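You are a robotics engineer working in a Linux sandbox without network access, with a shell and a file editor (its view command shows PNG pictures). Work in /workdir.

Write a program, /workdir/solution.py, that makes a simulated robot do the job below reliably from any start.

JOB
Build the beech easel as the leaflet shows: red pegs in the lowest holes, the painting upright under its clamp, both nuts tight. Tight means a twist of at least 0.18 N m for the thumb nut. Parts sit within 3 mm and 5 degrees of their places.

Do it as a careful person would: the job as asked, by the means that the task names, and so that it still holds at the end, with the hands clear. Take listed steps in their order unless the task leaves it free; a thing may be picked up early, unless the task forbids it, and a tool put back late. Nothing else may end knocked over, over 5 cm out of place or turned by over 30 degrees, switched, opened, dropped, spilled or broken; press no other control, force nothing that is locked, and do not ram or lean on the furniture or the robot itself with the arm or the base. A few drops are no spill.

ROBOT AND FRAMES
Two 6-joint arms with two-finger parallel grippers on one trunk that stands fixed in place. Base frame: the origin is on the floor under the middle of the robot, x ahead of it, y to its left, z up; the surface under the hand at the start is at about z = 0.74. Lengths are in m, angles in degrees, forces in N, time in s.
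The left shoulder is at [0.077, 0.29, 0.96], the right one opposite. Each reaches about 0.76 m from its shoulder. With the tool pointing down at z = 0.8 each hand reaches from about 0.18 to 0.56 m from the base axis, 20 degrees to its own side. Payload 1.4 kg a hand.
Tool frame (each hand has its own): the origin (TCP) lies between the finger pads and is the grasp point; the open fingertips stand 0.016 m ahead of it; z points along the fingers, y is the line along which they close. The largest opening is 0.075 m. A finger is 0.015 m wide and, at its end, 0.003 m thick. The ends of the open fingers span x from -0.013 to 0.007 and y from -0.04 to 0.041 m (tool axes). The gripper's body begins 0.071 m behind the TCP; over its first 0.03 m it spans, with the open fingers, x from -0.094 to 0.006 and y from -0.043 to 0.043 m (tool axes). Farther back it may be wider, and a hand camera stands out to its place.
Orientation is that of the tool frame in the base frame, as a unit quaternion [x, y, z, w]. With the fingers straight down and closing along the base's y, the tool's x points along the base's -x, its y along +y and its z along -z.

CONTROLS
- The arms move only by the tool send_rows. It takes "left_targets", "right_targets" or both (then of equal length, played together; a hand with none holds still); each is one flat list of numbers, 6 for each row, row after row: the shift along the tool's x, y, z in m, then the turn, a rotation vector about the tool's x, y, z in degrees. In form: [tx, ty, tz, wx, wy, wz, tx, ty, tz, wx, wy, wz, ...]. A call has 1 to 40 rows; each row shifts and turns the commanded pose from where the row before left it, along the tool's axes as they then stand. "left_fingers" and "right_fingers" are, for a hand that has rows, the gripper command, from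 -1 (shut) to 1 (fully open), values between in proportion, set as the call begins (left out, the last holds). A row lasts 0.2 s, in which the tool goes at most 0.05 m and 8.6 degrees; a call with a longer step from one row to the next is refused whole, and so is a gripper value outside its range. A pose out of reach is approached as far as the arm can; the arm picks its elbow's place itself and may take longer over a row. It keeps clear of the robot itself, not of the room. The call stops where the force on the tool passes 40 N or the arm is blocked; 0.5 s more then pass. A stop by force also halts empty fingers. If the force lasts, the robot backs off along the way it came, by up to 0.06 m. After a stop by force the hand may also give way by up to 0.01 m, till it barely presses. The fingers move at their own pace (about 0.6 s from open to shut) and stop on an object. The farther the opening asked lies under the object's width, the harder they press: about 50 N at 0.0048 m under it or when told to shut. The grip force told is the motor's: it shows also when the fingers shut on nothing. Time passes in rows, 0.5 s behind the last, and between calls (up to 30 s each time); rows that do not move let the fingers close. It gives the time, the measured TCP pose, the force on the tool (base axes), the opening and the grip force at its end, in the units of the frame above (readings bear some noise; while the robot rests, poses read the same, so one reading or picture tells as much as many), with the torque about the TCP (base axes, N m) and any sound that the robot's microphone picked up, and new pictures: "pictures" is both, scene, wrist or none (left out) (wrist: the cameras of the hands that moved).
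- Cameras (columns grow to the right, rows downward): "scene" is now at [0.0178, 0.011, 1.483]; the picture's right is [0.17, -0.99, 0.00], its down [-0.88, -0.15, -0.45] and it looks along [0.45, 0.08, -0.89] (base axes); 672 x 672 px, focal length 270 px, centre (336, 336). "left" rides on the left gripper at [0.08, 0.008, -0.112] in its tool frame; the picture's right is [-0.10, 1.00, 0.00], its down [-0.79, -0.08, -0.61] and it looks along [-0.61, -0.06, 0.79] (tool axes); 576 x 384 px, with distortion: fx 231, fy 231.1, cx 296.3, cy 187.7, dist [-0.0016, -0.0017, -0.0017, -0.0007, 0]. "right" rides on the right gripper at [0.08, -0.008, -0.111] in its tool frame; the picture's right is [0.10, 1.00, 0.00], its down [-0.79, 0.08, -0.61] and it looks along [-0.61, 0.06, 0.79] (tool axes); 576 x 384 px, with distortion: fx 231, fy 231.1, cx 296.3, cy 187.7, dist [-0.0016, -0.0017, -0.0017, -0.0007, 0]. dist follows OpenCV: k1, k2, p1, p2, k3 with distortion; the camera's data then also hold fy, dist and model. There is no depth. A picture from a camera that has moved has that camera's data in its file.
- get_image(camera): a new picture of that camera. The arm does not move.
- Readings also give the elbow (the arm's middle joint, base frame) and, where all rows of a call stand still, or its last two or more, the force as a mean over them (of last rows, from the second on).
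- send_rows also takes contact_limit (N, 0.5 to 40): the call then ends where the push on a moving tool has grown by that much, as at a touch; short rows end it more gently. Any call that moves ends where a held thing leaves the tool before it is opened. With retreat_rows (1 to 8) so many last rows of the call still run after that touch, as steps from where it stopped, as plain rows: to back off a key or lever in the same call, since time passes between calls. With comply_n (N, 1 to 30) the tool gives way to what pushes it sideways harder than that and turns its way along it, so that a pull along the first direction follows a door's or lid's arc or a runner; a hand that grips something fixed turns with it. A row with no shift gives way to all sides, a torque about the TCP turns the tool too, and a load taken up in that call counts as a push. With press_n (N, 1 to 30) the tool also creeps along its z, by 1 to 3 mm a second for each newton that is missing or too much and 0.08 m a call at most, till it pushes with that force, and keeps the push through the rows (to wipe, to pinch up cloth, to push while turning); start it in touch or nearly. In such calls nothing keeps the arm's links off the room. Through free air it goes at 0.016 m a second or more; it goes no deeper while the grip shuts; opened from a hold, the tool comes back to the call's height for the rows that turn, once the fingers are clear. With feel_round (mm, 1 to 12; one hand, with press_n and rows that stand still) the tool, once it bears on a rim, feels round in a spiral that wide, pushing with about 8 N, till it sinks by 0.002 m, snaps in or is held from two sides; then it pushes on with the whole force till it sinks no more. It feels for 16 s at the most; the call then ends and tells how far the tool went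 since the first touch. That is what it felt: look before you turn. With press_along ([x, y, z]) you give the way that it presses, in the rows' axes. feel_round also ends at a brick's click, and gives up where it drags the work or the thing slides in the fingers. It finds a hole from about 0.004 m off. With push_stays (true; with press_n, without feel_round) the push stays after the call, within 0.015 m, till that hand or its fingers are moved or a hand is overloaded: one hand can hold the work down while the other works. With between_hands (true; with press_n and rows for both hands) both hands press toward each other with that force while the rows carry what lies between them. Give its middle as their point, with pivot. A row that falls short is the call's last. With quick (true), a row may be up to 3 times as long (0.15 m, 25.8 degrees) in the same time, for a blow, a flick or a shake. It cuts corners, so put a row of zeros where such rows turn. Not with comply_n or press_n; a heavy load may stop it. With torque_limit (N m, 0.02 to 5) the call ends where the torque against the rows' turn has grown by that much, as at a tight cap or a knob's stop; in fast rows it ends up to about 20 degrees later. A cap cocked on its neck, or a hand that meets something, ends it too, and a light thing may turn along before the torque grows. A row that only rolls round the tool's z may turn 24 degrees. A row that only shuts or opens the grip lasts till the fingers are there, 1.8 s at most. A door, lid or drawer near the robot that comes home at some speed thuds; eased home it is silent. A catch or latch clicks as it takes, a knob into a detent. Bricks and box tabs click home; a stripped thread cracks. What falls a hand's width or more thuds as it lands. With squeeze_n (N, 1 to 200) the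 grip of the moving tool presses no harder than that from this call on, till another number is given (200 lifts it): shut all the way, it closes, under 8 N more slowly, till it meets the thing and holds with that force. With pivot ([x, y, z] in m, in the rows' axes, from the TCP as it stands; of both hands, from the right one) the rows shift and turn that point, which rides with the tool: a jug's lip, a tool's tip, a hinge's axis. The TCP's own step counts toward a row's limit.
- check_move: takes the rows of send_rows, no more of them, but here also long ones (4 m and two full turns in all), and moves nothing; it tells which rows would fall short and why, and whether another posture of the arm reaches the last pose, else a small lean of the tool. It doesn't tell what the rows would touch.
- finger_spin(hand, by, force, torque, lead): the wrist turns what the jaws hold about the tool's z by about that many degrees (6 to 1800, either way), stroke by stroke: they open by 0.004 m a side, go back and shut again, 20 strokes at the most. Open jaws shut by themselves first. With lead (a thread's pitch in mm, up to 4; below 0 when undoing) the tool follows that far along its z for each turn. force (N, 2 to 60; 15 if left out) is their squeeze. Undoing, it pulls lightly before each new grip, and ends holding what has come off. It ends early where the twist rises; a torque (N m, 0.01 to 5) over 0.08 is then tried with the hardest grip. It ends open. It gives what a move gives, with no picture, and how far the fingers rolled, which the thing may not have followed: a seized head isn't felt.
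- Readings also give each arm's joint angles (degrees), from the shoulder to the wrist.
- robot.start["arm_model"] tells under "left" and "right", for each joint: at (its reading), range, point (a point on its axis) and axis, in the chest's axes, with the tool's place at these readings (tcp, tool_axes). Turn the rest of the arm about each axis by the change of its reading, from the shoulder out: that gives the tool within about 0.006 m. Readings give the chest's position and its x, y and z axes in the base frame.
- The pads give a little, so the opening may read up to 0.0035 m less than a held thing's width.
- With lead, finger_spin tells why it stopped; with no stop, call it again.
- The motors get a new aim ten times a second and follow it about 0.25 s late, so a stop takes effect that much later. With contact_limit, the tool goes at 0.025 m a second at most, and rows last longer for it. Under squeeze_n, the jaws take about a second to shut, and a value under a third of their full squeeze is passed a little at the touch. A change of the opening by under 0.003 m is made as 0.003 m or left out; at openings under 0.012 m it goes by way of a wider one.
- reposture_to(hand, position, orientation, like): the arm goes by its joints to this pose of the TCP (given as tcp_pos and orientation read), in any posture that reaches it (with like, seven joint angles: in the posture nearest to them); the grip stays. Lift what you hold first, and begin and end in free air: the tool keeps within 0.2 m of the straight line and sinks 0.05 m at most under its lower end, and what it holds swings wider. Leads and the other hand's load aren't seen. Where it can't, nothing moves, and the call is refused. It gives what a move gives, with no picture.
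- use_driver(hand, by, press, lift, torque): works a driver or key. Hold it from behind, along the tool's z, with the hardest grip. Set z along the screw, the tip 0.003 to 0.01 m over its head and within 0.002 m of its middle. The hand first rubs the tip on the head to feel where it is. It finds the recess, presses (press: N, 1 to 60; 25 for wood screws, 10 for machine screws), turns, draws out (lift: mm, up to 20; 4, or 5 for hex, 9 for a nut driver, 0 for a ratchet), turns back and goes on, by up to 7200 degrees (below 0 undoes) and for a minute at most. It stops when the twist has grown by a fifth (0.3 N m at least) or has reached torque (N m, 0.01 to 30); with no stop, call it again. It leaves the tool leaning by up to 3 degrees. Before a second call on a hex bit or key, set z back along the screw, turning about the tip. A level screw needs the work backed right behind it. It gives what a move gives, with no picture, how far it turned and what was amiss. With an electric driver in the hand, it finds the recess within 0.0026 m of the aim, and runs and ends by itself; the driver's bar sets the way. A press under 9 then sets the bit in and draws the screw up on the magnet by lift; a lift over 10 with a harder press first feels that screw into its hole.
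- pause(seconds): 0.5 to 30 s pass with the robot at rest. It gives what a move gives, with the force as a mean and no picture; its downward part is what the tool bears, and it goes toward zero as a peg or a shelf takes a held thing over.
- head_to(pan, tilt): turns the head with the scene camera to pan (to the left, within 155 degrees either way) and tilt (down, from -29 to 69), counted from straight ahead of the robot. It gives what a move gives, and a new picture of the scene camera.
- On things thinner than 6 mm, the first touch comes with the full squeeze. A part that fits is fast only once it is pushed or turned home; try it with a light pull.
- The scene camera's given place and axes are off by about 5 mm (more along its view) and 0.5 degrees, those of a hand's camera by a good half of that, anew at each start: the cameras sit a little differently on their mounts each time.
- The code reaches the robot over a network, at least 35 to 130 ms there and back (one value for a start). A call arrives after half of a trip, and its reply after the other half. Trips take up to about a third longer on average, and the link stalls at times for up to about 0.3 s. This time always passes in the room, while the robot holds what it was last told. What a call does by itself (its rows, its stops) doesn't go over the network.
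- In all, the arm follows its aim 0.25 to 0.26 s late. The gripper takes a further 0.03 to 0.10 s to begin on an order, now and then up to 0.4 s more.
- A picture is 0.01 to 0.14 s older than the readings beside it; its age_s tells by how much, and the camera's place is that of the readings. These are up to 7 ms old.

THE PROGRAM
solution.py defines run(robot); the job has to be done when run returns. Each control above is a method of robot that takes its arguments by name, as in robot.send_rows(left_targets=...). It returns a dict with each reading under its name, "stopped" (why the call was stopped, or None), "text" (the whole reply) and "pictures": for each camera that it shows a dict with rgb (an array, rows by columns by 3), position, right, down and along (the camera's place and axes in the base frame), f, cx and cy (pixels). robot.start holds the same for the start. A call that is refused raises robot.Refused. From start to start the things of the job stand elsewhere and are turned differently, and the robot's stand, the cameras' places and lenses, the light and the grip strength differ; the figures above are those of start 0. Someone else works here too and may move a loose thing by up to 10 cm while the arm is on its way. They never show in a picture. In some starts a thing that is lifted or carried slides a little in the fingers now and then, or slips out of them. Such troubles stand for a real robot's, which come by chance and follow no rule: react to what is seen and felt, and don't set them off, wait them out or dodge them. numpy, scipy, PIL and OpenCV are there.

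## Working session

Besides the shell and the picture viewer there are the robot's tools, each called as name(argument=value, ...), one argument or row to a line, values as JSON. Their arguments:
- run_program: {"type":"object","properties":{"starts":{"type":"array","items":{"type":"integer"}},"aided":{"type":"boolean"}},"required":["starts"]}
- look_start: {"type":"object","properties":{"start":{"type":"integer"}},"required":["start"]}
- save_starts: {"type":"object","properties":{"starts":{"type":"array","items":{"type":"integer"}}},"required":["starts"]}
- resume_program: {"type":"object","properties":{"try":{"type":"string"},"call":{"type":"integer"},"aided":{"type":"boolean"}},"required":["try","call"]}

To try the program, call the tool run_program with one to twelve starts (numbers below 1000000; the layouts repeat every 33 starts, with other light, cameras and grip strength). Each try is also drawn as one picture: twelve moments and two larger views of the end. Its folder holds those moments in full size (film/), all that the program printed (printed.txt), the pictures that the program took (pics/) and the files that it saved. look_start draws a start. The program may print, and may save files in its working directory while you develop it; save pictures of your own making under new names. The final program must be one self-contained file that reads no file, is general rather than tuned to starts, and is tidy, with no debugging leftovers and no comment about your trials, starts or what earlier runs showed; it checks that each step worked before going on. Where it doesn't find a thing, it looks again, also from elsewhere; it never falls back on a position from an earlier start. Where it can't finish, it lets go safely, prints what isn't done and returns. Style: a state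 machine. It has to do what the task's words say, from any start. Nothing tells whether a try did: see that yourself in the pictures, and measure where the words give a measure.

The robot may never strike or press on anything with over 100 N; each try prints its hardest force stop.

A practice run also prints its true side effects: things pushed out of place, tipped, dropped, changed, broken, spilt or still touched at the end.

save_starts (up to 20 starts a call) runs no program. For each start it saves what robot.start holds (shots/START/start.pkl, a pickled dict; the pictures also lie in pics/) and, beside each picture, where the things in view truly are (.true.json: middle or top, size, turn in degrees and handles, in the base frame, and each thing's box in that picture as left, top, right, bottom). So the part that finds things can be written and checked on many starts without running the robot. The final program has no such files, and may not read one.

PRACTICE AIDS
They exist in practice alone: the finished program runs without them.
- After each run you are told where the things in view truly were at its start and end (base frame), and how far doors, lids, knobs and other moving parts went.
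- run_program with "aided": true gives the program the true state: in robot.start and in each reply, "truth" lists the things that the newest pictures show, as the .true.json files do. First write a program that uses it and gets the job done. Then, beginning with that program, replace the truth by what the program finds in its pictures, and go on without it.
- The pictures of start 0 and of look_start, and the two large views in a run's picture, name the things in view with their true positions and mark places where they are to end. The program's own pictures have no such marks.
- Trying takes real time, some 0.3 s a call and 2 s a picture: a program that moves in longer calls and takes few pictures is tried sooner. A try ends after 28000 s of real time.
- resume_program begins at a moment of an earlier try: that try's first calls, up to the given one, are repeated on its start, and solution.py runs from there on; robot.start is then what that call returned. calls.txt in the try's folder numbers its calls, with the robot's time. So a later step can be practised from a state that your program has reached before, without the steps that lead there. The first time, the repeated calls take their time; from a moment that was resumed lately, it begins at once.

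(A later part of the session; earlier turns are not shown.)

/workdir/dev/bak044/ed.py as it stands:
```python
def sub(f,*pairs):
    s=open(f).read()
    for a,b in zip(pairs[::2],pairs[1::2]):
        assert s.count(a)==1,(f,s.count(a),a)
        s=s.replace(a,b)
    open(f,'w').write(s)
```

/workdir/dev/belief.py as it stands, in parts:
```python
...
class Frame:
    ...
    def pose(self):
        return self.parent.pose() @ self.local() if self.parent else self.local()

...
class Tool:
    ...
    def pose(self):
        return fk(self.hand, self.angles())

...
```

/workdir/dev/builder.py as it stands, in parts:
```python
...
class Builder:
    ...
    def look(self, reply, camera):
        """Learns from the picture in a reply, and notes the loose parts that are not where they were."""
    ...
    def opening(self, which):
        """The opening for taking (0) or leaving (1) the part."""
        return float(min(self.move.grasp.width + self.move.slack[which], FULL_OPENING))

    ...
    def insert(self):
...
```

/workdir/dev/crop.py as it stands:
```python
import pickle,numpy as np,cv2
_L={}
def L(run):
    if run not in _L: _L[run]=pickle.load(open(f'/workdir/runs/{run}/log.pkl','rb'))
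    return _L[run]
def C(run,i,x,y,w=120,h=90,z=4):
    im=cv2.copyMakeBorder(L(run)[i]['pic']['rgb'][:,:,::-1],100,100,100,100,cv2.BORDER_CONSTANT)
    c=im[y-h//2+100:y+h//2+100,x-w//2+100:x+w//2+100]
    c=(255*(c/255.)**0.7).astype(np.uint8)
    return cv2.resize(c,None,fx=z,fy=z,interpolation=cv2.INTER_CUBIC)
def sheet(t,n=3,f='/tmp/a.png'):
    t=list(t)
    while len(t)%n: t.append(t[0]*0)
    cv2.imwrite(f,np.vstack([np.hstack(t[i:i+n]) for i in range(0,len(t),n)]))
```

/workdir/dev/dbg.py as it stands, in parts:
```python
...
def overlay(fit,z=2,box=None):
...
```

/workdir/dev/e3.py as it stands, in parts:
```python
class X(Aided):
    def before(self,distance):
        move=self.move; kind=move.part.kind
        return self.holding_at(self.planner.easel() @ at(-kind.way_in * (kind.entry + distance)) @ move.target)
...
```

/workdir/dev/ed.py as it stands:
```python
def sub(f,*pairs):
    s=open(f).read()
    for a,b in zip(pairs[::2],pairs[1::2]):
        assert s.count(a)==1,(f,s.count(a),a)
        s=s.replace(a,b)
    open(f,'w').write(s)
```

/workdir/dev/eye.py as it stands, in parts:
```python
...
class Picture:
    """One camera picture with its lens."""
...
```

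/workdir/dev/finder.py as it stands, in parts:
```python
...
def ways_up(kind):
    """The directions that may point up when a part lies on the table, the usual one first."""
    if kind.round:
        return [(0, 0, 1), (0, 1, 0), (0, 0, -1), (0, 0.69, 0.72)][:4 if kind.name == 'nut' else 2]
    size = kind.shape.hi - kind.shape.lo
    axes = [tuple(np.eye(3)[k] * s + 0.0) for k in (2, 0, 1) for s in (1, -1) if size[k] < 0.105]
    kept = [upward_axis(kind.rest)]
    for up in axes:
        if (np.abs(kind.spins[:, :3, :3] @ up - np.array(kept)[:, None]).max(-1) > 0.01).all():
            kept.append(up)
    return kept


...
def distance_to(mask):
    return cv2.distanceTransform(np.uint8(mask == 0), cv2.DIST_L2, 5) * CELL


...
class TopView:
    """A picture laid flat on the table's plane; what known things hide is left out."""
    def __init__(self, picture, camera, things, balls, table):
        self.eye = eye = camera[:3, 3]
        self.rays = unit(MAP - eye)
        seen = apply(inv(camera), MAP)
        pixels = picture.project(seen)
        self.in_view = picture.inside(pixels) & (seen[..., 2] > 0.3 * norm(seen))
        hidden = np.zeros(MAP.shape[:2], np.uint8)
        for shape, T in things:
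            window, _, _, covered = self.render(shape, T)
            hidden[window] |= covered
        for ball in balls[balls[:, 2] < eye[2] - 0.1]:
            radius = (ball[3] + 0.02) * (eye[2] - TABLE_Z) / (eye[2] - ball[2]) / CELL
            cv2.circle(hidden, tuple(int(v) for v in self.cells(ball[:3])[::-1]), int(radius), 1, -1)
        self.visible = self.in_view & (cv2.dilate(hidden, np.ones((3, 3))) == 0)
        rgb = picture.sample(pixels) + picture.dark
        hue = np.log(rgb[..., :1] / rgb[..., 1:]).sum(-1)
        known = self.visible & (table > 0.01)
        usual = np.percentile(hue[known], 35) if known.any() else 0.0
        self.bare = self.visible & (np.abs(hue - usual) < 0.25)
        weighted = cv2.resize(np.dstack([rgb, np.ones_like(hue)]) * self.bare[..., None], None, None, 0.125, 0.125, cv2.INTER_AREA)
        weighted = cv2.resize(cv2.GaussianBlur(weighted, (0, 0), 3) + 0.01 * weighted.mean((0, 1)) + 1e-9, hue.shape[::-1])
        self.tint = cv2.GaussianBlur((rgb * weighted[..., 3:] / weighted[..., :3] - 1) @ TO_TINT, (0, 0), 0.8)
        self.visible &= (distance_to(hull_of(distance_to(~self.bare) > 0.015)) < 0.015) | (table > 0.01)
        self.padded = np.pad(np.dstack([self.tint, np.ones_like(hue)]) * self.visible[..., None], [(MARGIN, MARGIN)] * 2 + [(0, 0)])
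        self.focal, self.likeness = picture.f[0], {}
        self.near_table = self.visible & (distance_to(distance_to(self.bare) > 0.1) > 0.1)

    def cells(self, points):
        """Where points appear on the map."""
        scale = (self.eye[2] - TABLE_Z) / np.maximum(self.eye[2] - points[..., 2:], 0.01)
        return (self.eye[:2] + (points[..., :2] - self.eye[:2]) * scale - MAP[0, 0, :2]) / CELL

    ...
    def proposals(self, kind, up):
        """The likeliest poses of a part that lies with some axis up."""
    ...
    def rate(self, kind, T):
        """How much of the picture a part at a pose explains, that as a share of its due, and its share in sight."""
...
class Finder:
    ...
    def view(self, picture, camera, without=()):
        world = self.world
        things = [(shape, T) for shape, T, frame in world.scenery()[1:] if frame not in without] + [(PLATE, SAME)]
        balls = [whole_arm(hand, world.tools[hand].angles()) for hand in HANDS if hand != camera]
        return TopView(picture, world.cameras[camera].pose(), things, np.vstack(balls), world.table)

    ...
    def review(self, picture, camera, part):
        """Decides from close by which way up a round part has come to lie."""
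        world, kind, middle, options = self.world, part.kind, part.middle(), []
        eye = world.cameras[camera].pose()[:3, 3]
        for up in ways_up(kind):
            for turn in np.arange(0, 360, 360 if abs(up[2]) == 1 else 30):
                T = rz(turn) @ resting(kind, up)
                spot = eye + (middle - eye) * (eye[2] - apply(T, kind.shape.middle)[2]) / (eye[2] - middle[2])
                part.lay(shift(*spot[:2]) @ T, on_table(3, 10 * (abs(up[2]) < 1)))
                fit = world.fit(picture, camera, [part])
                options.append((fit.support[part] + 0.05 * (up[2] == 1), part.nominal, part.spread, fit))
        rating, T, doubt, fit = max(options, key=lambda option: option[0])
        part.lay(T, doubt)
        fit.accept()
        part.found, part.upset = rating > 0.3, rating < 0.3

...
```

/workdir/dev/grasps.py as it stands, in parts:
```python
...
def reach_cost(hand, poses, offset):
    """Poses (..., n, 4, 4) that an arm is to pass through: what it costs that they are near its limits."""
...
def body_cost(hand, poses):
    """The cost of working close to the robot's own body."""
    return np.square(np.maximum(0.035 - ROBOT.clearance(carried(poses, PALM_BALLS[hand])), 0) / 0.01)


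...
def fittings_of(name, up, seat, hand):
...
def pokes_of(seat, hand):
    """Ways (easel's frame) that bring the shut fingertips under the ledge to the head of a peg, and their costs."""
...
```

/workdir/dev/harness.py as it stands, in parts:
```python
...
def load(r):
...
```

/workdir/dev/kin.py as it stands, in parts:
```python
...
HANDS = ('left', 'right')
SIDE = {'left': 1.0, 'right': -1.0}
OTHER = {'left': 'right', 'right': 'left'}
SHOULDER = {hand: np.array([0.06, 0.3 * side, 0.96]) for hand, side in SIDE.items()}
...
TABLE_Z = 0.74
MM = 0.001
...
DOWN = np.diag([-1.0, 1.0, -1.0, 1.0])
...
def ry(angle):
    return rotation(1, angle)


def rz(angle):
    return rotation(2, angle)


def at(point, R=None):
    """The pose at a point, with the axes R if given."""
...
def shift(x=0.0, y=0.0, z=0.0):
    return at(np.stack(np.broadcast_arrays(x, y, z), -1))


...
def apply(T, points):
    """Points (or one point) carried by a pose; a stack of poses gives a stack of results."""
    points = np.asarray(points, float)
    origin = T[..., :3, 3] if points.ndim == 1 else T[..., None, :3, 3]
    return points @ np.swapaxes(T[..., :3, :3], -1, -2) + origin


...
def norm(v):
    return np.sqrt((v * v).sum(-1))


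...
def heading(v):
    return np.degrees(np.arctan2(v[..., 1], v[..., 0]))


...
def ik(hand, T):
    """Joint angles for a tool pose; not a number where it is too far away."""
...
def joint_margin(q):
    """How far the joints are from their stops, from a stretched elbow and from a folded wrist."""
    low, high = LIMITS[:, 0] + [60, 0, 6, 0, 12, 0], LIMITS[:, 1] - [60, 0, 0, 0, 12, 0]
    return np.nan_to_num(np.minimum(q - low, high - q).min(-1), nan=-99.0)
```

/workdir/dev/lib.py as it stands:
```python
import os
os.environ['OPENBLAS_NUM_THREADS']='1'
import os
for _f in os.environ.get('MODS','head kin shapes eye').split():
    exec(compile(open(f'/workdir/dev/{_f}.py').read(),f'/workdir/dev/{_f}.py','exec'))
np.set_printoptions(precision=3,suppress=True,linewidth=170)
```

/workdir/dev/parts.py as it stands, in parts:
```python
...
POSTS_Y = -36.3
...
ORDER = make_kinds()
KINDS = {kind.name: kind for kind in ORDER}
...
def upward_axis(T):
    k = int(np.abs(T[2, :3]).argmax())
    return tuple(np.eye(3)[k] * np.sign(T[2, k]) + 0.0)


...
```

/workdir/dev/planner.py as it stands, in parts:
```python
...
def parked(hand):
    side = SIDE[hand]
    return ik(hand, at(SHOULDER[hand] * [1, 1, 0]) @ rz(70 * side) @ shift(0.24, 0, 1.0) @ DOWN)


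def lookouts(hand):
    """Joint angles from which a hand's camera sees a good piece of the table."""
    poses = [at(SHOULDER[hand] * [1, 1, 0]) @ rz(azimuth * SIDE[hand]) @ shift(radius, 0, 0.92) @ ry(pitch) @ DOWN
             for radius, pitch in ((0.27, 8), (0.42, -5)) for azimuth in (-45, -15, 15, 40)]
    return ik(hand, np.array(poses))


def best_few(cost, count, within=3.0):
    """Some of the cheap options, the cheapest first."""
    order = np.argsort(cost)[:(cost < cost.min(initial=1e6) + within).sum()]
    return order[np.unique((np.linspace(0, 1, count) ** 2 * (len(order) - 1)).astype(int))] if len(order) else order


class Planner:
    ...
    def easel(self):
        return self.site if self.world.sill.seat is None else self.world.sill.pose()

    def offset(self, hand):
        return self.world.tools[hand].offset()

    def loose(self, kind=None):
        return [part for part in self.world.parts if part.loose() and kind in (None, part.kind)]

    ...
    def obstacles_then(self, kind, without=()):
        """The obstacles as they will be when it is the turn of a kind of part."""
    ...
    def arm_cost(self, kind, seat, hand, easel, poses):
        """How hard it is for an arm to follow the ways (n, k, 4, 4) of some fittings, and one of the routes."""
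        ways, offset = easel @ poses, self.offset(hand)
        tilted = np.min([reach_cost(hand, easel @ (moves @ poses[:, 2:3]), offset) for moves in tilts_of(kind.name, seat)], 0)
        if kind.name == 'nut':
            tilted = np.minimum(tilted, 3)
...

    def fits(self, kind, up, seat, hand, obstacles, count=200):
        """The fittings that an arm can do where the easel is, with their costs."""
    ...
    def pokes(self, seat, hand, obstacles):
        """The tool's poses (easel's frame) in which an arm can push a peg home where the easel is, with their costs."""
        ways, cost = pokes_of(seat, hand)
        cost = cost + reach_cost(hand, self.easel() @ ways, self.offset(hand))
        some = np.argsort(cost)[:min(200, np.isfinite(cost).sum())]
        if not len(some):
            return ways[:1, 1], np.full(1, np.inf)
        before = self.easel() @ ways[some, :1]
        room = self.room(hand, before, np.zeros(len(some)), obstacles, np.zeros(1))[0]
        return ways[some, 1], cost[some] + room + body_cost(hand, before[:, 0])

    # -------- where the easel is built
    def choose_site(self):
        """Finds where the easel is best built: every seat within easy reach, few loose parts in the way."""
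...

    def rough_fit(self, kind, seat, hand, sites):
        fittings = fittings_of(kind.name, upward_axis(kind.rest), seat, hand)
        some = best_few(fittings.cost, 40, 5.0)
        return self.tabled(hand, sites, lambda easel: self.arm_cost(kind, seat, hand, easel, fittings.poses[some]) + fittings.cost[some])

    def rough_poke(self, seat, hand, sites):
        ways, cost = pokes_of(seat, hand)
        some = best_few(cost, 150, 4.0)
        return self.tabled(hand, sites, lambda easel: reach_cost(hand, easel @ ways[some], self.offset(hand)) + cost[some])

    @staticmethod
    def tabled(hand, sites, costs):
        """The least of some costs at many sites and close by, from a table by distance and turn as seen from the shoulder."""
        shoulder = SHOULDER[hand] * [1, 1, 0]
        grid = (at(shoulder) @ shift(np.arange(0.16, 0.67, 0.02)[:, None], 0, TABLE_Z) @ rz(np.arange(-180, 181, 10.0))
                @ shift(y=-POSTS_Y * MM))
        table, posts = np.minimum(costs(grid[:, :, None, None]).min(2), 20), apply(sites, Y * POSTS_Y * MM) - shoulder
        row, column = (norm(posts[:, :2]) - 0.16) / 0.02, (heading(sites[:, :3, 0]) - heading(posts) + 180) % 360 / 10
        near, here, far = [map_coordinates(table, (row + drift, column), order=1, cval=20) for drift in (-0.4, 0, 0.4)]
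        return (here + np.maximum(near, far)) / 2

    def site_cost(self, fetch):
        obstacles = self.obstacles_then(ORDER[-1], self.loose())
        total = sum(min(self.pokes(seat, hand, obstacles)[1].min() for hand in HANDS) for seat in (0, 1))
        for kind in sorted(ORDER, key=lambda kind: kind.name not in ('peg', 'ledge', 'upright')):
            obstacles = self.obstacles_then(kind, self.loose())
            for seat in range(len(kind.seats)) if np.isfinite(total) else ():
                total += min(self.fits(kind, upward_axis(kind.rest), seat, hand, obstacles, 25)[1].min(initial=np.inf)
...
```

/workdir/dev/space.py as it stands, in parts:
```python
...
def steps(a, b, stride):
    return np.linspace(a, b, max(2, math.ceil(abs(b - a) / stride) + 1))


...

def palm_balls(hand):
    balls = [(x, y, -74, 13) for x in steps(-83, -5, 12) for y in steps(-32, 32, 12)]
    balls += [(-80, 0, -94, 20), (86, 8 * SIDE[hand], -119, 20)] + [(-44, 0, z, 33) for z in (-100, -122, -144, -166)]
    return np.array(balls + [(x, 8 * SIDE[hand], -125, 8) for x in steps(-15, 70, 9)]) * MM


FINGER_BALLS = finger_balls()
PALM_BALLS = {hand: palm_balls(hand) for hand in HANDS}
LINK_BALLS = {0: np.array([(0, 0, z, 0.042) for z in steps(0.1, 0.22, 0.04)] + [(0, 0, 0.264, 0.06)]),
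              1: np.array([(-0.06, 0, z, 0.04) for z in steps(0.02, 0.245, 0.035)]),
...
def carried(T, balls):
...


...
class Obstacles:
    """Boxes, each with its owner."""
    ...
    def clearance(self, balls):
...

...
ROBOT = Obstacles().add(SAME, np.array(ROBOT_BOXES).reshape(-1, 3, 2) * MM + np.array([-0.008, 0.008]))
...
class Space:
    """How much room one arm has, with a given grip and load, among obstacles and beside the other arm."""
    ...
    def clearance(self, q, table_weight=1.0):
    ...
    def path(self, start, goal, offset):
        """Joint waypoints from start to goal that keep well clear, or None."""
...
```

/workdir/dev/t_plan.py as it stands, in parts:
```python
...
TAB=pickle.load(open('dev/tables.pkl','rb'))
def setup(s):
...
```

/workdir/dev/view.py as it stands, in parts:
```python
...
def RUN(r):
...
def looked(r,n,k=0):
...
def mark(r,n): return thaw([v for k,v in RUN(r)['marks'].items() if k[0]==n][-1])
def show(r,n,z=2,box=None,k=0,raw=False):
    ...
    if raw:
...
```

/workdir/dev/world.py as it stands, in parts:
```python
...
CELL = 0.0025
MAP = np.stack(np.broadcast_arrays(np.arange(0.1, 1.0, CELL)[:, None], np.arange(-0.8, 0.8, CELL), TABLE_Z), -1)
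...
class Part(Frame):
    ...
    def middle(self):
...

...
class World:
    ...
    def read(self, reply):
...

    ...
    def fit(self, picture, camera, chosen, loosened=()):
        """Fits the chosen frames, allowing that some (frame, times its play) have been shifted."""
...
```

```bash
cd /workdir/dev; cat > /tmp/t1.py <<'EOF'
import sys; sys.path.insert(0,'/workdir/dev')
from view import *
import time
b=mark('044_start0',5); p=b.planner
for seat in (0,1):
    for h in HANDS:
        t=time.time(); W,c=pokes_of(seat,h); print(seat,h,len(c),np.percentile(c,[0,10,50,90]).round(1),'%.1f'%(time.time()-t))
t=time.time(); p.choose_site(); print(p.site[:2,3],heading(p.site[:3,0]),time.time()-t)
t=time.time(); p.choose_site(); print(p.site[:2,3],heading(p.site[:3,0]),time.time()-t)
EOF
python3 /tmp/t1.py; (python3 t_plan.py 5:1 16:1 > /tmp/p1.txt 2>&1 &) ; cat > /tmp/t2.py <<'EOF'
import sys; sys.path.insert(0,'/workdir/dev')
from view import *
ims=[]
for r,ns in (('044_start16',None),('044_start22',(869,870))):
    L=[(l[0],l[1]) for l in RUN(r)['looks']]
    print([l for l in L if l[0]<16 or 860<l[0]<880])
EOF
python3 /tmp/t2.py
```

```text
0 left 125 [0.  0.3 1.7 3.8] 0.3
0 right 126 [0.  0.3 1.7 3.7] 0.3
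1 left 126 [0.  0.3 1.7 3.7] 0.3
1 right 125 [0.  0.3 1.7 3.8] 0.3
[0.461 0.318] -59.99999999999999 19.107852935791016
[0.461 0.318] -59.99999999999999 15.337368726730347
[(5, 'scene'), (6, 'left'), (8, 'right'), (10, 'left'), (12, 'right'), (14, 'left')]
[(5, 'scene'), (6, 'right'), (7, 'right'), (11, 'right'), (13, 'right'), (869, 'right'), (870, 'left'), (874, 'scene'), (875, 'right'), (876, 'right'), (877, 'right'), (878, 'right'), (879, 'right')]
```

```bash
cd /workdir/dev; cat > /tmp/t1.py <<'EOF'
import sys; sys.path.insert(0,'/workdir/dev')
from view import *
import pickle
R=pickle.load(open('/tmp/pokes.pkl','rb'))
T,room,az,pitch,roll=R[0,'left']
g=room>0.0015
print(len(T),g.sum())
import collections
print(sorted(collections.Counter(az[g]).items())); print(sorted(collections.Counter(pitch[g]).items())); print(sorted(collections.Counter(roll[g]).items()))
W,c=pokes_of(0,'left'); z=W[:,1,:3,2]
print(sorted(collections.Counter((heading(z)-90).round()).items())); print(sorted(collections.Counter(np.degrees(np.arcsin(-z[:,2])).round()).items()))
EOF
python3 /tmp/t1.py | sed 's/np.float64//g; s/np.int64//g'; cat > /tmp/t2.py <<'EOF'
import sys; sys.path.insert(0,'/workdir/dev')
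from view import *
ims=[]
for r,n in (('044_start16',6),('044_start16',8),('044_start16',12),('044_start22',869)):
    ims.append(show(r,n,1,raw=True))
sheet(ims,2)
EOF
python3 /tmp/t2.py
```

```text
5016 144
[((-60.0), 2), ((-50.0), 10), ((-40.0), 13), ((-30.0), 21), ((-20.0), 21), ((-10.0), 21), ((0.0), 20), ((10.0), 19), ((20.0), 14), ((30.0), 3)]
[((10.0), 25), ((15.0), 25), ((20.0), 27), ((25.0), 23), ((30.0), 24), ((35.0), 15), ((40.0), 5)]
[((60.0), 10), ((75.0), 21), ((90.0), 18), ((105.0), 6), ((120.0), 2), ((150.0), 3), ((210.0), 2), ((225.0), 2), ((240.0), 10), ((255.0), 20), ((270.0), 25), ((285.0), 20), ((300.0), 5)]
[((-50.0), 9), ((-40.0), 10), ((-30.0), 13), ((-20.0), 17), ((-10.0), 20), ((0.0), 24), ((10.0), 18), ((20.0), 13), ((30.0), 1)]
[((10.0), 18), ((15.0), 24), ((20.0), 22), ((25.0), 19), ((30.0), 17), ((35.0), 15), ((40.0), 10)]
```

View /tmp/a.png

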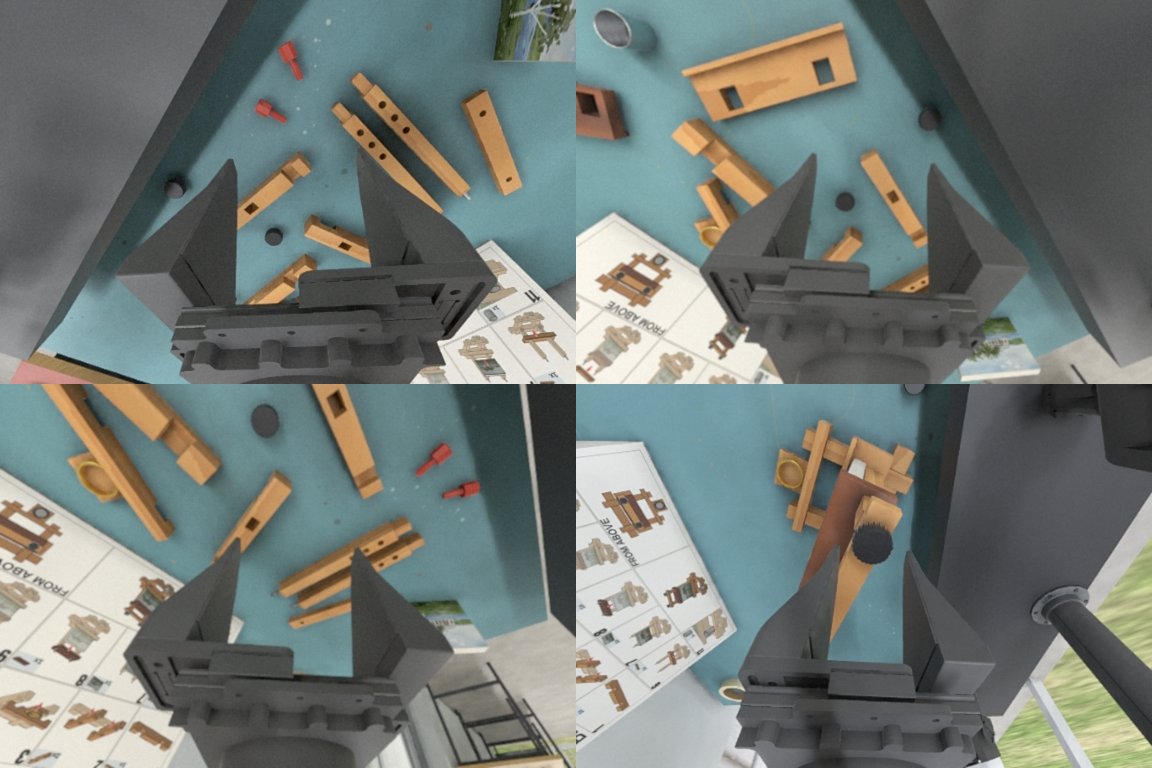

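```bash
cd /workdir/dev; cat > /tmp/e2.py <<'EOF'
import sys; sys.path.insert(0,'/workdir/dev')
from ed import sub
sub('finder.py','''        self.bare = self.visible & (np.abs(hue - usual) < 0.25)
''','''        self.bare = self.visible & (np.abs(hue - usual) < 0.25)
        rgb = rgb / self.shade(rgb.mean(-1))[..., None]
''','''    def cells(self, points):''','''    def shade(self, brightness):
        """The share of the light that the robot's body leaves to the bare table just before it."""
        bare = self.bare & (np.abs(MAP[..., 1]) < 0.41)
        lit, shade = bare & (np.abs(MAP[..., 0] - 0.27) < 0.03), np.ones(bare.shape, np.float32)
        for row in np.nonzero((MAP[:, 0, 0] < 0.24) & (bare.sum(1) > 25) & (lit.sum() > 300))[0]:
            shade[row, bare[row]] = np.clip(np.median(brightness[row, bare[row]]) / np.median(brightness[lit]), 0.25, 1)
        return shade

    def cells(self, points):''')
EOF
python3 /tmp/e2.py; cat > /tmp/t2.py <<'EOF'
import sys; sys.path.insert(0,'/workdir/dev')
from view import *
ims=[]; sh=TopView.shade
for r,n,xy in (('044_start16',6,(0.188,-0.077)),('044_start16',8,(0.188,-0.077)),('044_start22',869,(0.199,-0.307)),('044_start22',870,(0.199,-0.307))):
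  for f in (lambda s,b:np.ones_like(b),sh):
    TopView.shade=f
    b,cam,pic,truth=looked(r,n); w=b.world; P=Picture(pic); w.look(P,cam)
    v=b.finder.view(P,cam); k=KINDS['nut']; out=[]
    for up in ways_up(k):
        for T in v.proposals(k,up):
            m=apply(T,k.shape.middle)
            if norm(m[:2]-xy)<0.02: out.append((tuple(np.round(v.rate(k,T),2).tolist()),up,m[:2].round(3).tolist()))
    print(r,n,sorted(out)[::-1][:2])
    c=((np.array(xy)-MAP[0,0,:2])/CELL).astype(int)
    t=v.tint[:80,c[1]-40:c[1]+40]*v.visible[:80,c[1]-40:c[1]+40,None]
    ims.append(cv2.resize(np.clip(128+t[...,[2,0,1]]*120,0,255).astype(np.uint8),None,fx=3,fy=3,interpolation=0))
sheet(ims,4)
EOF
python3 /tmp/t2.py; cat /tmp/p1.txt
```

```text
044_start16 6 [((47.37, 0.79, 1.0), (0, 0.69, 0.72), [0.181, -0.065]), ((47.36, 0.76, 1.0), (0, 1, 0), [0.181, -0.063])]
044_start16 6 [((55.82, 0.81, 1.0), (0, 0, 1), [0.186, -0.074]), ((55.76, 0.81, 1.0), (0, 0.69, 0.72), [0.185, -0.072])]
044_start16 8 [((49.05, 0.77, 1.0), (0, 0.69, 0.72), [0.178, -0.08]), ((48.99, 0.76, 1.0), (0, 0.69, 0.72), [0.18, -0.077])]
044_start16 8 [((51.65, 0.92, 1.0), (0, 0.69, 0.72), [0.184, -0.078]), ((51.25, 0.92, 1.0), (0, 0.69, 0.72), [0.185, -0.077])]
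044_start22 869 []
044_start22 869 [((3.19, 0.83, 0.36), (0, 0, 1), [0.192, -0.298]), ((2.92, 0.82, 0.39), (0, 0, -1), [0.191, -0.297])]
044_start22 870 [((26.09, 0.92, 0.76), (0, 1, 0), [0.194, -0.297]), ((25.97, 0.92, 0.7), (0, 1, 0), [0.193, -0.298])]
044_start22 870 [((24.92, 0.92, 0.67), (0, 1, 0), [0.193, -0.298]), ((24.83, 0.92, 0.54), (0, 0, 1), [0.192, -0.3])]
```

View /tmp/a.png

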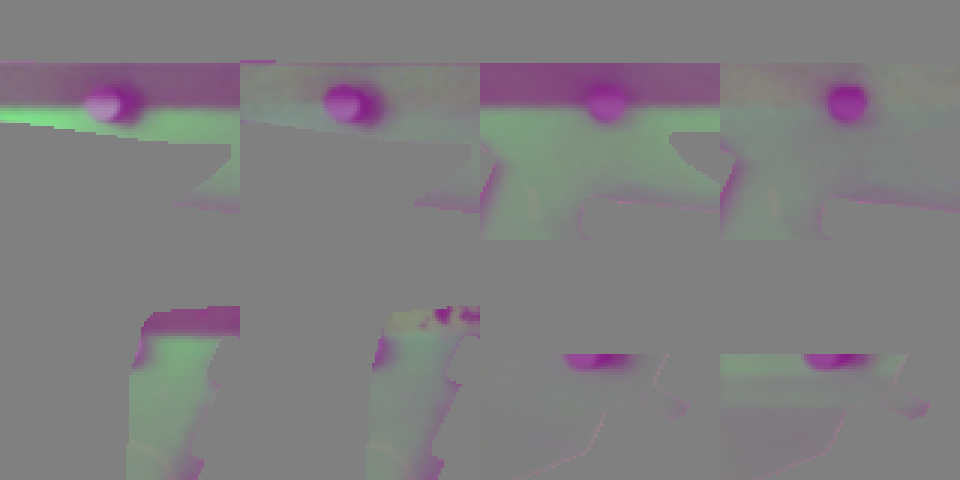

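```bash
cd /workdir/dev; cat > /tmp/e2.py <<'EOF'
import sys; sys.path.insert(0,'/workdir/dev')
from ed import sub
sub('finder.py','''            shade[row, bare[row]] = np.clip(np.median(brightness[row, bare[row]]) / np.median(brightness[lit]), 0.25, 1)
''','''            share = np.median(brightness[row, bare[row]]) / np.median(brightness[lit])
            shade[row, bare[row]] = np.interp(share, (0.25, 0.7, 0.85), (0.25, 0.7, 1))
''')
EOF
python3 /tmp/e2.py; cat > /tmp/t3.py <<'EOF'
import sys; sys.path.insert(0,'/workdir/dev')
from view import *
b,cam,pic,truth=looked('044_start16',6); w=b.world; P=Picture(pic)
for p in w.parts: p.found=False
w.belief.mean[:]=0; w.table[:]=1
def vis(hand,q):
    w.tools[hand].readings=q; w.tools[OTHER[hand]].readings=parked(OTHER[hand]); w.opening[hand]=0.075
    v=b.finder.view(P,hand); return (distance_to(~v.visible)>0.02)&(-v.rays[...,2]>0.55)
def pr(c):
    for x in (0.19,0.21,0.24,0.28,0.35,0.45,0.55,0.65): print('%.2f'%x,''.join(str(min(9,c[int((x-0.1)/CELL),int((y+0.8)/CELL)])) for y in np.arange(0.6,-0.61,-0.02)))
c=sum(vis(h,q).astype(int) for h in HANDS for q in lookouts(h)); pr(c)
h='left'
for az,rad,z,pitch,roll in ((0,0.27,0.92,8,90),(0,0.27,0.92,8,-90),(-15,0.3,0.93,15,-100),(15,0.3,0.93,15,100),(-15,0.3,0.93,15,100),(15,0.3,0.93,15,-100)):
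    T=at(SHOULDER[h]*[1,1,0])@rz(az)@shift(rad,0,z)@ry(pitch)@DOWN@rz(roll); q=ik(h,T)
    print(az,rad,pitch,roll,q.round(),joint_margin(q).round(),Space(h,0.075,Obstacles()).clearance(q[None]).round(3))
    if np.isfinite(q).all():
        v=vis(h,q).astype(int)
        for x in (0.19,0.23): print('%.2f'%x,''.join(str(v[int((x-0.1)/CELL),int((y+0.8)/CELL)]) for y in np.arange(0.6,-0.61,-0.02)))
EOF
python3 /tmp/t3.py; cat /tmp/p1.txt
```

```text
0.19 1111111110000111111111233444444444544221111111110000111111111
0.21 2222211111000111111113333344322334443333111111110011111122222
0.24 2222222222221211122233334444422244444433322211222222222222222
0.28 1112222222224444334445555554456544555555444334443222222222111
0.35 3333232223333334444444424468878777544244444444333333222333333
0.45 3333433444544333445776766555566655556766875443354444443344333
0.55 1111223455455543556676866533332333366766765544355454444221211
0.65 0000234333333331122235433332111123333444322212332333344310000
0 0.27 8 90 [  9.   9. 109.  70.  89. -82.] 18.0 [0.05]
0.19 0000000000001111111000000000011100000000000000000000000000000
0.23 0000000000001111111111111111111100000000000000000000000000000
0 0.27 8 -90 [ -9.   9. 109.  70.  91.  82.] 18.0 [0.05]
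0.19 0000000000011111110000000000000000000000000000000000000000000
0.23 1111000000001111110000000000000000000000000000000000000000000
-15 0.3 15 -100 [ 8. 20. 94. 81. 92. 93.] 7.0 [0.05]
0.19 0000000000000111111110000000000000000000000000000000000000000
0.23 0000000000000011111110000000000000000000000000000000000000000
15 0.3 15 100 [ -8.  20.  94.  81.  88. -93.] 7.0 [0.05]
0.19 0000000001111111100000000000000000000000000000000000000000000
0.23 0000000001111111111111111111000000000000000000000000000000000
-15 0.3 15 100 [ 22.  20.  94.  81.  88. -93.] 7.0 [0.05]
0.19 0000000000001111111111111111111111100000000000000000000000000
0.23 0000000000000111111111111111111111110000000000000000000000000
15 0.3 15 -100 [-22.  20.  94.  81.  92.  93.] 7.0 [0.05]
0.19 1111111100111111100000000000000000000000000000000000000000000
0.23 1111111111111111100000000000000000000000000000000000000000000
```

```bash
cd /workdir/dev; cat > /tmp/e2.py <<'EOF'
import sys; sys.path.insert(0,'/workdir/dev')
from ed import sub
sub('planner.py','''             for radius, pitch in ((0.27, 8), (0.42, -5)) for azimuth in (-45, -15, 15, 40)]
    return ik(hand, np.array(poses))''','''             for radius, pitch in ((0.27, 8), (0.42, -5)) for azimuth in (-45, -15, 15, 40)]
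    return ik(hand, np.array(poses + [poses[2] @ rz(90 * SIDE[hand])]))''')
sub('finder.py','''        return [(0, 0, 1), (0, 1, 0), (0, 0, -1), (0, 0.69, 0.72)][:4 if kind.name == 'nut' else 2]''',
'''        return [(0, 0, 1), (0, 1, 0), (0, 0, -1), (0, 0.956, 0.29), (0, 0.69, 0.72)][:5 if kind.name == 'nut' else 2]''',
'''        part.found, part.upset = rating > 0.3, rating < 0.3''','''        part.found, part.upset = rating > 0.3, rating < 0.6''')
EOF
python3 /tmp/e2.py; grep -n "nut" ../runs/044_start5/out.txt | sed -n 1,200p | grep -A12 -B6 "#592" | cut -c1-170 | head -40; cat > /tmp/t3.py <<'EOF'
import sys; sys.path.insert(0,'/workdir/dev')
from view import *
ims=[]
print([(l[0],l[1]) for l in RUN('044_start5')['looks'] if 585<l[0]<640])
for n in (592,593,594):
    try: b,cam,pic,truth=looked('044_start5',n)
    except IndexError: continue
    w=b.world; P=Picture(pic); w.look(P,cam); part=b.move.part
    if not part.found: continue
    t=min([t for t in truth if 'nut' in t['name']],key=lambda t:norm(part.middle()-t['centre'])); print(n,t['centre'],t.get('tilt'),t.get('yaw'))
    b.finder.review(P,cam,part); f=w.fit(P,cam,[part]); print('  ',part.middle().round(4),part.pose()[2,:3].round(2),f.support[part],part.upset)
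    ims.append(overlay(f,3,(180,60,420,260)))
sheet(ims,2)
EOF
python3 /tmp/t3.py;  cat /tmp/p1.txt
```

```text
599:#580 1471s take nut right seat 0
601:  look#584 nut:0.74 err [ 1.8  0.2 -1.8] sill [0. 2. 1.]
602:#584 1478s offer nut right seat 0
605:#585 1481s recover nut right seat 0
608:  find scene nut:0.95@[0.37 0.01] up[0 1 0]
610:#590 1495s approach nut right seat None
611:  look#592 nut:0.50 err [0.  2.8 0.1] sill [0. 1. 1.]
613:#592 1509s approach nut right seat 0
614:  look#593 clam:0.34 nut:0.42 err [-1.4 -0.5 -4.3] sill [1. 1. 1.]
615:  look#594 nut:0.49 err [-1.4 -0.6 -4.3] sill [1. 1. 1.]
616:#594 1519s take nut right seat 0
618:  look#599 nut:0.38 err [-2.1 -2.8 -4.3] sill [1. 1. 1.]
619:#599 1529s offer nut right seat 0
620:  look#600 nut:0.39 err [ 4.8 -5.6 -2.8] sill [1. 1. 1.]
621:#600 1537s look_on nut right seat 0
622:  eye2#601 nut:0.24 err [ 4.7 -5.6 -2.6] sill [1. 1. 1.]
623:#601 1548s align nut right seat 0
624:  look#603 upri:0.36 nut:0.37 err [ 5.1 -5.2 -2.6] sill [1. 1. 1.]
625:  eye2#604 nut:0.33 err [ 4.1 -5.3 -1.3] sill [1. 1. 1.]
626:#604 1552s insert nut right seat 0
[(590, 'scene'), (592, 'right'), (593, 'right'), (594, 'right'), (599, 'right'), (600, 'right'), (601, 'left'), (603, 'right'), (604, 'left'), (606, 'right'), (607, 'left'), (609, 'right'), (610, 'left'), (613, 'right'), (614, 'left'), (616, 'right'), (617, 'left'), (619, 'right'), (620, 'left'), (623, 'left'), (625, 'right'), (626, 'left'), (631, 'right'), (632, 'left'), (635, 'right'), (636, 'left'), (639, 'right')]
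592 [0.374, 0.012, 0.753] 73 49.0
   [0.374 0.015 0.754] [-0.    0.96  0.29] 0.8262290178668285 False
593 [0.374, 0.012, 0.753] 73 49.0
   [0.374 0.014 0.754] [-0.    0.96  0.29] 0.9006474223482022 False
594 [0.374, 0.012, 0.753] 73 49.0
   [0.374 0.015 0.754] [-0.    0.96  0.29] 0.8273030163391266 False
5 NO SITE
16 site [ 0.28 -0.02] -150.0 16+45s 27 (foL) (foL) (peR tw) (nuR) siR0 foL0 foL2 diR4 (upL)[8s] upL5 (upL) upL7 peR2 (peL) peL4 (leR) leL9 (paL) paL2 (clR) clL1 heL1 nuL3 (nuR) nuR4 (cuR) cuL2
```

View /tmp/a.png

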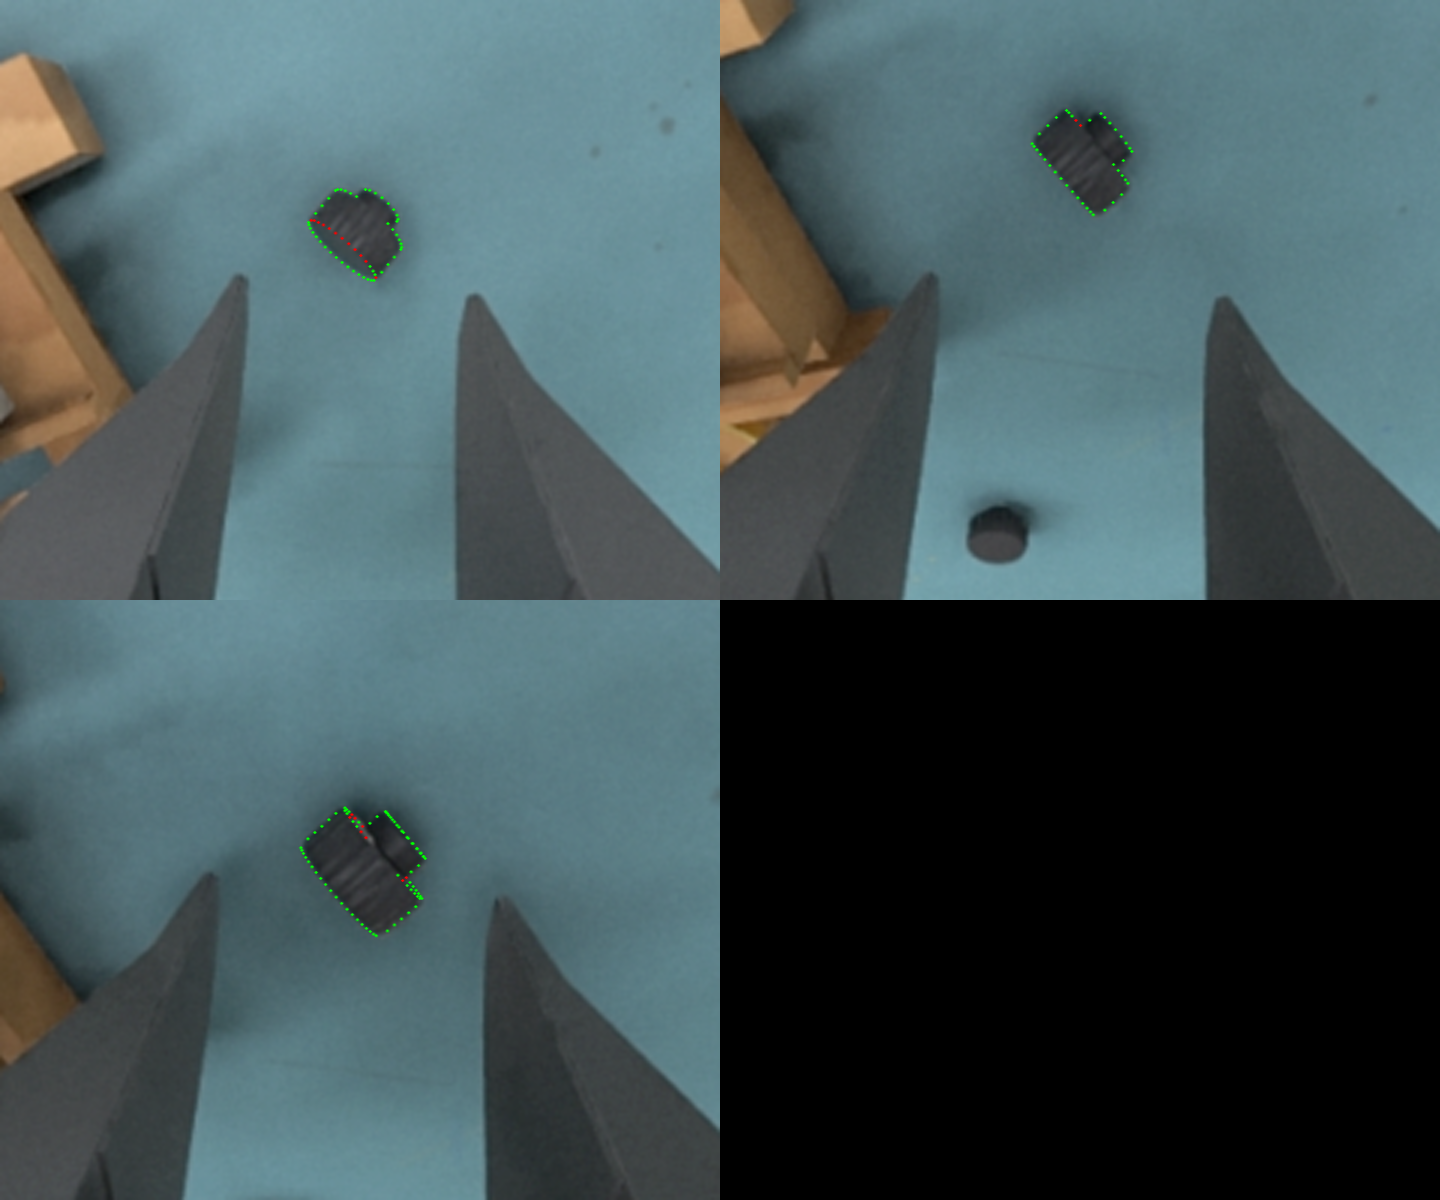

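```bash
cd /workdir/dev; cat > /tmp/t4.py <<'EOF'
import sys; sys.path.insert(0,'/workdir/dev')
from t_plan import *
def site_cost(self,fetch):
    obstacles = self.obstacles_then(ORDER[-1], self.loose())
    out=[[self.pokes(seat, hand, obstacles)[1].min() for hand in HANDS] for seat in (0, 1)]
    for kind in ORDER:
        obstacles = self.obstacles_then(kind, self.loose())
        for seat in range(len(kind.seats)):
            out.append([self.fits(kind, upward_axis(kind.rest), seat, hand, obstacles, 25)[1].min(initial=np.inf)+ fetch[kind, hand] for hand in HANDS])
    out=np.array(out); N[0]+=1
    if N[0]<int(sys.argv[2]): print('%.2f %5.2f %4d %5.1f'%(*self.site[:2,3],heading(self.site[:3,0]),out.min(1).sum()),' '.join('%4.1f%s'%(o.min(),'LR'[o.argmin()]) for o in out),flush=True)
    else: sys.exit()
    return out.min(1).sum()
N=[0]
Planner.site_cost=site_cost
s=int(sys.argv[1]); w=setup(s); print(TAB[s]); print(' '*21,'poke0 poke1',' '.join('%4s%d'%(k.name[:4],i) for k in ORDER for i in range(len(k.seats)))); P=Planner(w); P.choose_site()
EOF
python3 /tmp/t4.py 5 16 & python3 /tmp/t4.py 16 12 > /tmp/o2; wait; cat /tmp/o2
```

```text
(np.float64(0.19499999999999995), np.float64(0.8899999999999997), np.float64(-0.5649999999999997), np.float64(0.6200000000000013))
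                      poke0 poke1 sill0 foot0 foot1 dipp0 upri0 upri1  peg0  peg1 ledg0 pain0 clam0 head0  nut0  nut1  cup0
0.33  0.12  -10   inf  infL  0.0R  0.0L  0.3L  0.8L  2.6L  0.9L  1.4L  infL  7.2R  infL  1.2L  0.8L  0.3L  1.1L  3.9L  0.6R
0.33 -0.18 -170   inf  0.0L 10.0L  0.0R  0.3R  0.0R  2.4R  1.6R  1.9R  7.9L  infL  infL  1.5R  0.1R  0.6R  3.6R  1.2R  0.6R
0.33 -0.10  -10   inf 12.3R  0.4R  0.0R  1.6R  1.4R  2.3R  1.1R  1.2R  infL  4.6R  infL  1.5R  0.1R  0.6R  1.1R  2.3R  0.3R
0.33 -0.04  -10   inf 12.3R  0.1R  0.0L  1.3L  2.0R  2.3R  1.1L  1.1R  infL  5.6R  infL  1.5R  0.3R  0.8R  1.4R  4.0R  0.3R
0.33  0.16  -10   inf 13.4L  0.0R  0.0L  0.3L  0.6L  2.4L  1.1L  1.2L  infL  8.0R  infL  1.0L  0.6L  0.1L  1.0L  3.7L  0.7L
0.32  0.18    0   inf  2.2R  0.0R  0.0L  0.3L  0.5L  2.4L  0.9L  1.0L  infL 10.0R  infL  1.0L  0.6L  0.1L  1.0L  2.7L  0.7L
0.34 -0.15 -160   inf  0.0L 19.5R  0.0R  0.5R  0.0R  2.4R  2.5R  2.0R  7.3L  infL  infL  1.5R  0.1R  0.6R  3.8R  1.1R  0.6R
0.32 -0.16  180   inf  0.0L  2.2L  0.0R  0.3R  0.0R  2.4R  1.4R  1.1R  8.6L  infL  infL  1.5R  0.1R  0.6R  3.3R  1.2R  0.9R
0.38 -0.12 -130   inf  1.1R  infL  0.0R  0.8R  0.0R  2.2L  2.2R  3.9R  6.5L  infL  infL  1.6R  0.2R  0.8R  4.5R  1.2R  1.8L
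0.33  0.08  -10   inf  infL  0.0R  0.0L  0.3L  1.2L  2.5R  0.9L  1.7L  infL  6.6R  infL  1.4L  1.0L  0.5L  1.5L  4.6L  0.4R
0.33  0.10 -170   inf  0.4L 12.3L  0.0L  1.7L  1.9L  2.3L  1.0L  0.9L  4.1L  infL  infL  1.0L  0.6L  0.1L  3.6L  1.1L  0.3L
0.34 -0.15  -19   inf 18.1R  0.4R  0.0R  1.6R  1.7R  2.3R  1.7R  1.2R  infL  4.3R  infL  1.5R  0.1R  0.6R  1.2R  1.9R  0.3R
0.33  0.04 -170   inf  0.1L 12.3L  0.0L  2.2L  1.0R  2.3L  0.8L  1.1L  5.1L  infL  infL  1.0L  0.8L  0.3L  3.8L  1.3L  0.3L
0.34 -0.07  -19   inf  infL  0.0R  0.0R  1.6L  1.9R  2.3R  1.7L  0.8R  infL  5.6R  infL  1.5R  0.2R  0.8R  1.4R  3.9R  0.3R
0.34  0.17 -160   inf  0.4L 18.1L  0.0L  1.3L  1.9L  2.3L  0.9L  1.1L  3.7L  infL  infL  1.0L  0.6L  0.1L  1.7L  1.1L  0.3L
(np.float64(0.18999999999999995), np.float64(0.7499999999999997), np.float64(-0.6649999999999998), np.float64(0.5150000000000013))
                      poke0 poke1 sill0 foot0 foot1 dipp0 upri0 upri1  peg0  peg1 ledg0 pain0 clam0 head0  nut0  nut1  cup0
0.31 -0.18  180   inf  0.0L  6.4L  0.0R  0.2R  0.0R  2.4R  1.0R  0.9R  8.8L  infL  infL  1.5R  0.1R  0.6R  3.0R  1.2R  0.7R
0.32 -0.16 -170   inf  0.0L 18.4R  0.0R  0.3R  0.7R  2.8R  1.1R  1.1R  7.3L  infL  infL  1.5R  0.1R  0.6R  3.6R  1.1R  0.7R
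0.32  0.12  -10   inf  infL  0.0R  0.0L  0.7L  0.5L  3.1R  0.9L  1.3L  infL  6.8R  infL  1.1L  0.7L  0.2L  1.0L  3.8L  0.5R
0.31  0.18    0   inf  6.4R  0.0R  0.0L  0.0L  0.2L  2.9L  0.9L  1.0L  infL  9.0R  infL  1.0L  0.6L  0.1L  1.0L  2.3L  1.2L
0.32 -0.10  -10   inf 14.8R  0.4R  0.0R  1.6R  1.4R  2.5R  2.1L  0.9R  infL  4.2R  infL  1.5R  0.1R  0.6R  1.1R  2.0R  0.3R
0.32  0.16  -10   inf 18.4L  0.0R  0.0L  0.7L  0.3L  3.3L  1.1L  1.1L  infL  7.5R  infL  1.0L  0.6L  0.1L  1.0L  3.6L  0.8R
0.31  0.08    0   inf  infL  0.0R  0.0L  0.1L  0.7L  2.5R  0.4L  1.1L  infL  6.5R  infL  1.4L  1.0L  0.4L  1.4L  4.4L  0.4R
0.33 -0.13 -160   inf  0.0L  infL  0.0R  0.5R  0.3R  2.7R  1.7R  1.9R  6.8L  infL  infL  1.6R  0.1R  0.6R  3.9R  1.1R  0.8R
0.32 -0.04  -10   inf 14.9R  0.1R  0.0L  1.6R  1.9R  2.5R  1.0L  0.7R  infL  5.3R  infL  1.5R  0.2R  0.8R  1.4R  3.9R  0.3R
0.32  0.10 -170   inf  0.4L 14.8L  0.0L  1.4L  1.6L  3.0L  0.9L  2.1R  3.9L  infL  infL  1.0L  0.6L  0.1L  1.9L  1.1L  0.8L
0.32 -0.20 -170   inf  0.0L 15.1R  0.0R  0.1R  0.7R  2.6R  1.7R  1.7R  8.2L  infL  infL  1.5R  0.1R  0.6R  2.1R  1.3R  0.4R
```

```bash
cd /workdir/dev; grep -n "map_coordinates" *.py | grep -v bak; cat head.py; cat > /tmp/e2.py <<'EOF'
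import sys; sys.path.insert(0,'/workdir/dev')
from ed import sub
s=open('planner.py').read()
a=s.index('    def rough_fit('); b=s.index('    def site_cost(')
s=s[:a]+'''    def rough_fit(self, kind, seat, hand, sites):
        fittings = fittings_of(kind.name, upward_axis(kind.rest), seat, hand)
        some = best_few(fittings.cost, 60, 5.0)
        ways, cost = fittings.poses[some], fittings.cost[some]
        return self.tabled(hand, sites, ways[:, 2], lambda easel: self.arm_cost(kind, seat, hand, easel, ways) + cost)

    def rough_poke(self, seat, hand, sites):
        ways, cost = pokes_of(seat, hand)
        return self.tabled(hand, sites, ways[:, 1], lambda easel: reach_cost(hand, easel @ ways, self.offset(hand)) + cost)

    @staticmethod
    def tabled(hand, sites, poses, costs):
        """The least cost of working in one of some poses at many sites, allowing for a little drift.

        The arm's share comes from a table by distance and turn as seen from the shoulder.
        """
        shoulder, distances, turns = SHOULDER[hand] * [1, 1, 0], np.arange(0.16, 0.67, 0.02), np.arange(-180, 181, 10.0)
        grid = at(shoulder) @ shift(distances[:, None], 0, TABLE_Z) @ rz(turns) @ shift(y=-POSTS_Y * MM)
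        table = RegularGridInterpolator((distances, turns), np.minimum(costs(grid[:, :, None, None]), 20), 'linear', False, 20)
        posts = apply(sites, Y * POSTS_Y * MM) - shoulder
        turn = (heading(sites[:, :3, 0]) - heading(posts) + 180) % 360 - 180
        ahead, index = np.unique(np.round(shift(y=-sites[:, 1, 3]) @ sites, 6), axis=0, return_inverse=True)
        body = body_cost(hand, (ahead[:, None] @ poses).reshape(-1, 4, 4)).reshape(len(ahead), -1)[index.ravel()]
        near, here, far = [(table((norm(posts[:, :2]) + drift, turn)) + body).min(1) for drift in (-0.008, 0, 0.008)]
        return (here + np.maximum(near, far)) / 2

'''+s[b:]
open('planner.py','w').write(s)
sub('planner.py','''        before = self.easel() @ ways[some, :1]
        room = self.room(hand, before, np.zeros(len(some)), obstacles, np.zeros(1))[0]
        return ways[some, 1], cost[some] + room + body_cost(hand, before[:, 0])
''','''        room = self.room(hand, self.easel() @ ways[some, :1], np.zeros(len(some)), obstacles, np.zeros(1))[0]
        return ways[some, 1], cost[some] + room + body_cost(hand, self.easel() @ ways[some, 1])
''')
sub('grasps.py','''    return np.square(np.maximum(0.035 - ROBOT.clearance(carried(poses, PALM_BALLS[hand])), 0) / 0.01)''',
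'''    return np.square(np.maximum(0.035 - ROBOT.clearance(carried(poses, HULL_BALLS[hand])), 0) / 0.01)''')
sub('space.py','''def palm_balls(hand):
    balls = [(x, y, -74, 13) for x in steps(-83, -5, 12) for y in steps(-32, 32, 12)]''','''def palm_balls(hand, stride):
    balls = [(x, y, -74, 13) for x in steps(-83, -5, stride) for y in steps(-32, 32, stride)]''',
'''for x in steps(-15, 70, 9)]) * MM''','''for x in steps(-15, 70, 0.75 * stride)]) * MM''',
'''PALM_BALLS = {hand: palm_balls(hand) for hand in HANDS}
''','''PALM_BALLS = {hand: palm_balls(hand, 12) for hand in HANDS}
HULL_BALLS = {hand: palm_balls(hand, 120) for hand in HANDS}
''')
EOF
python3 /tmp/e2.py
```

```text
head.py:10:from scipy.ndimage import map_coordinates, maximum_filter1d
planner.py:227:        near, here, far = [map_coordinates(table, (row + drift, column), order=1, cval=20) for drift in (-0.4, 0, 0.4)]
"""Builds the beech easel from the loose parts on the table."""
import contextlib
import functools
import itertools
import math
from dataclasses import dataclass, field

import cv2
import numpy as np
from scipy.ndimage import map_coordinates, maximum_filter1d
from scipy.spatial import ConvexHull
from scipy.spatial.transform import Rotation


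class Trouble(Exception):
    """A step did not go as it should."""
```

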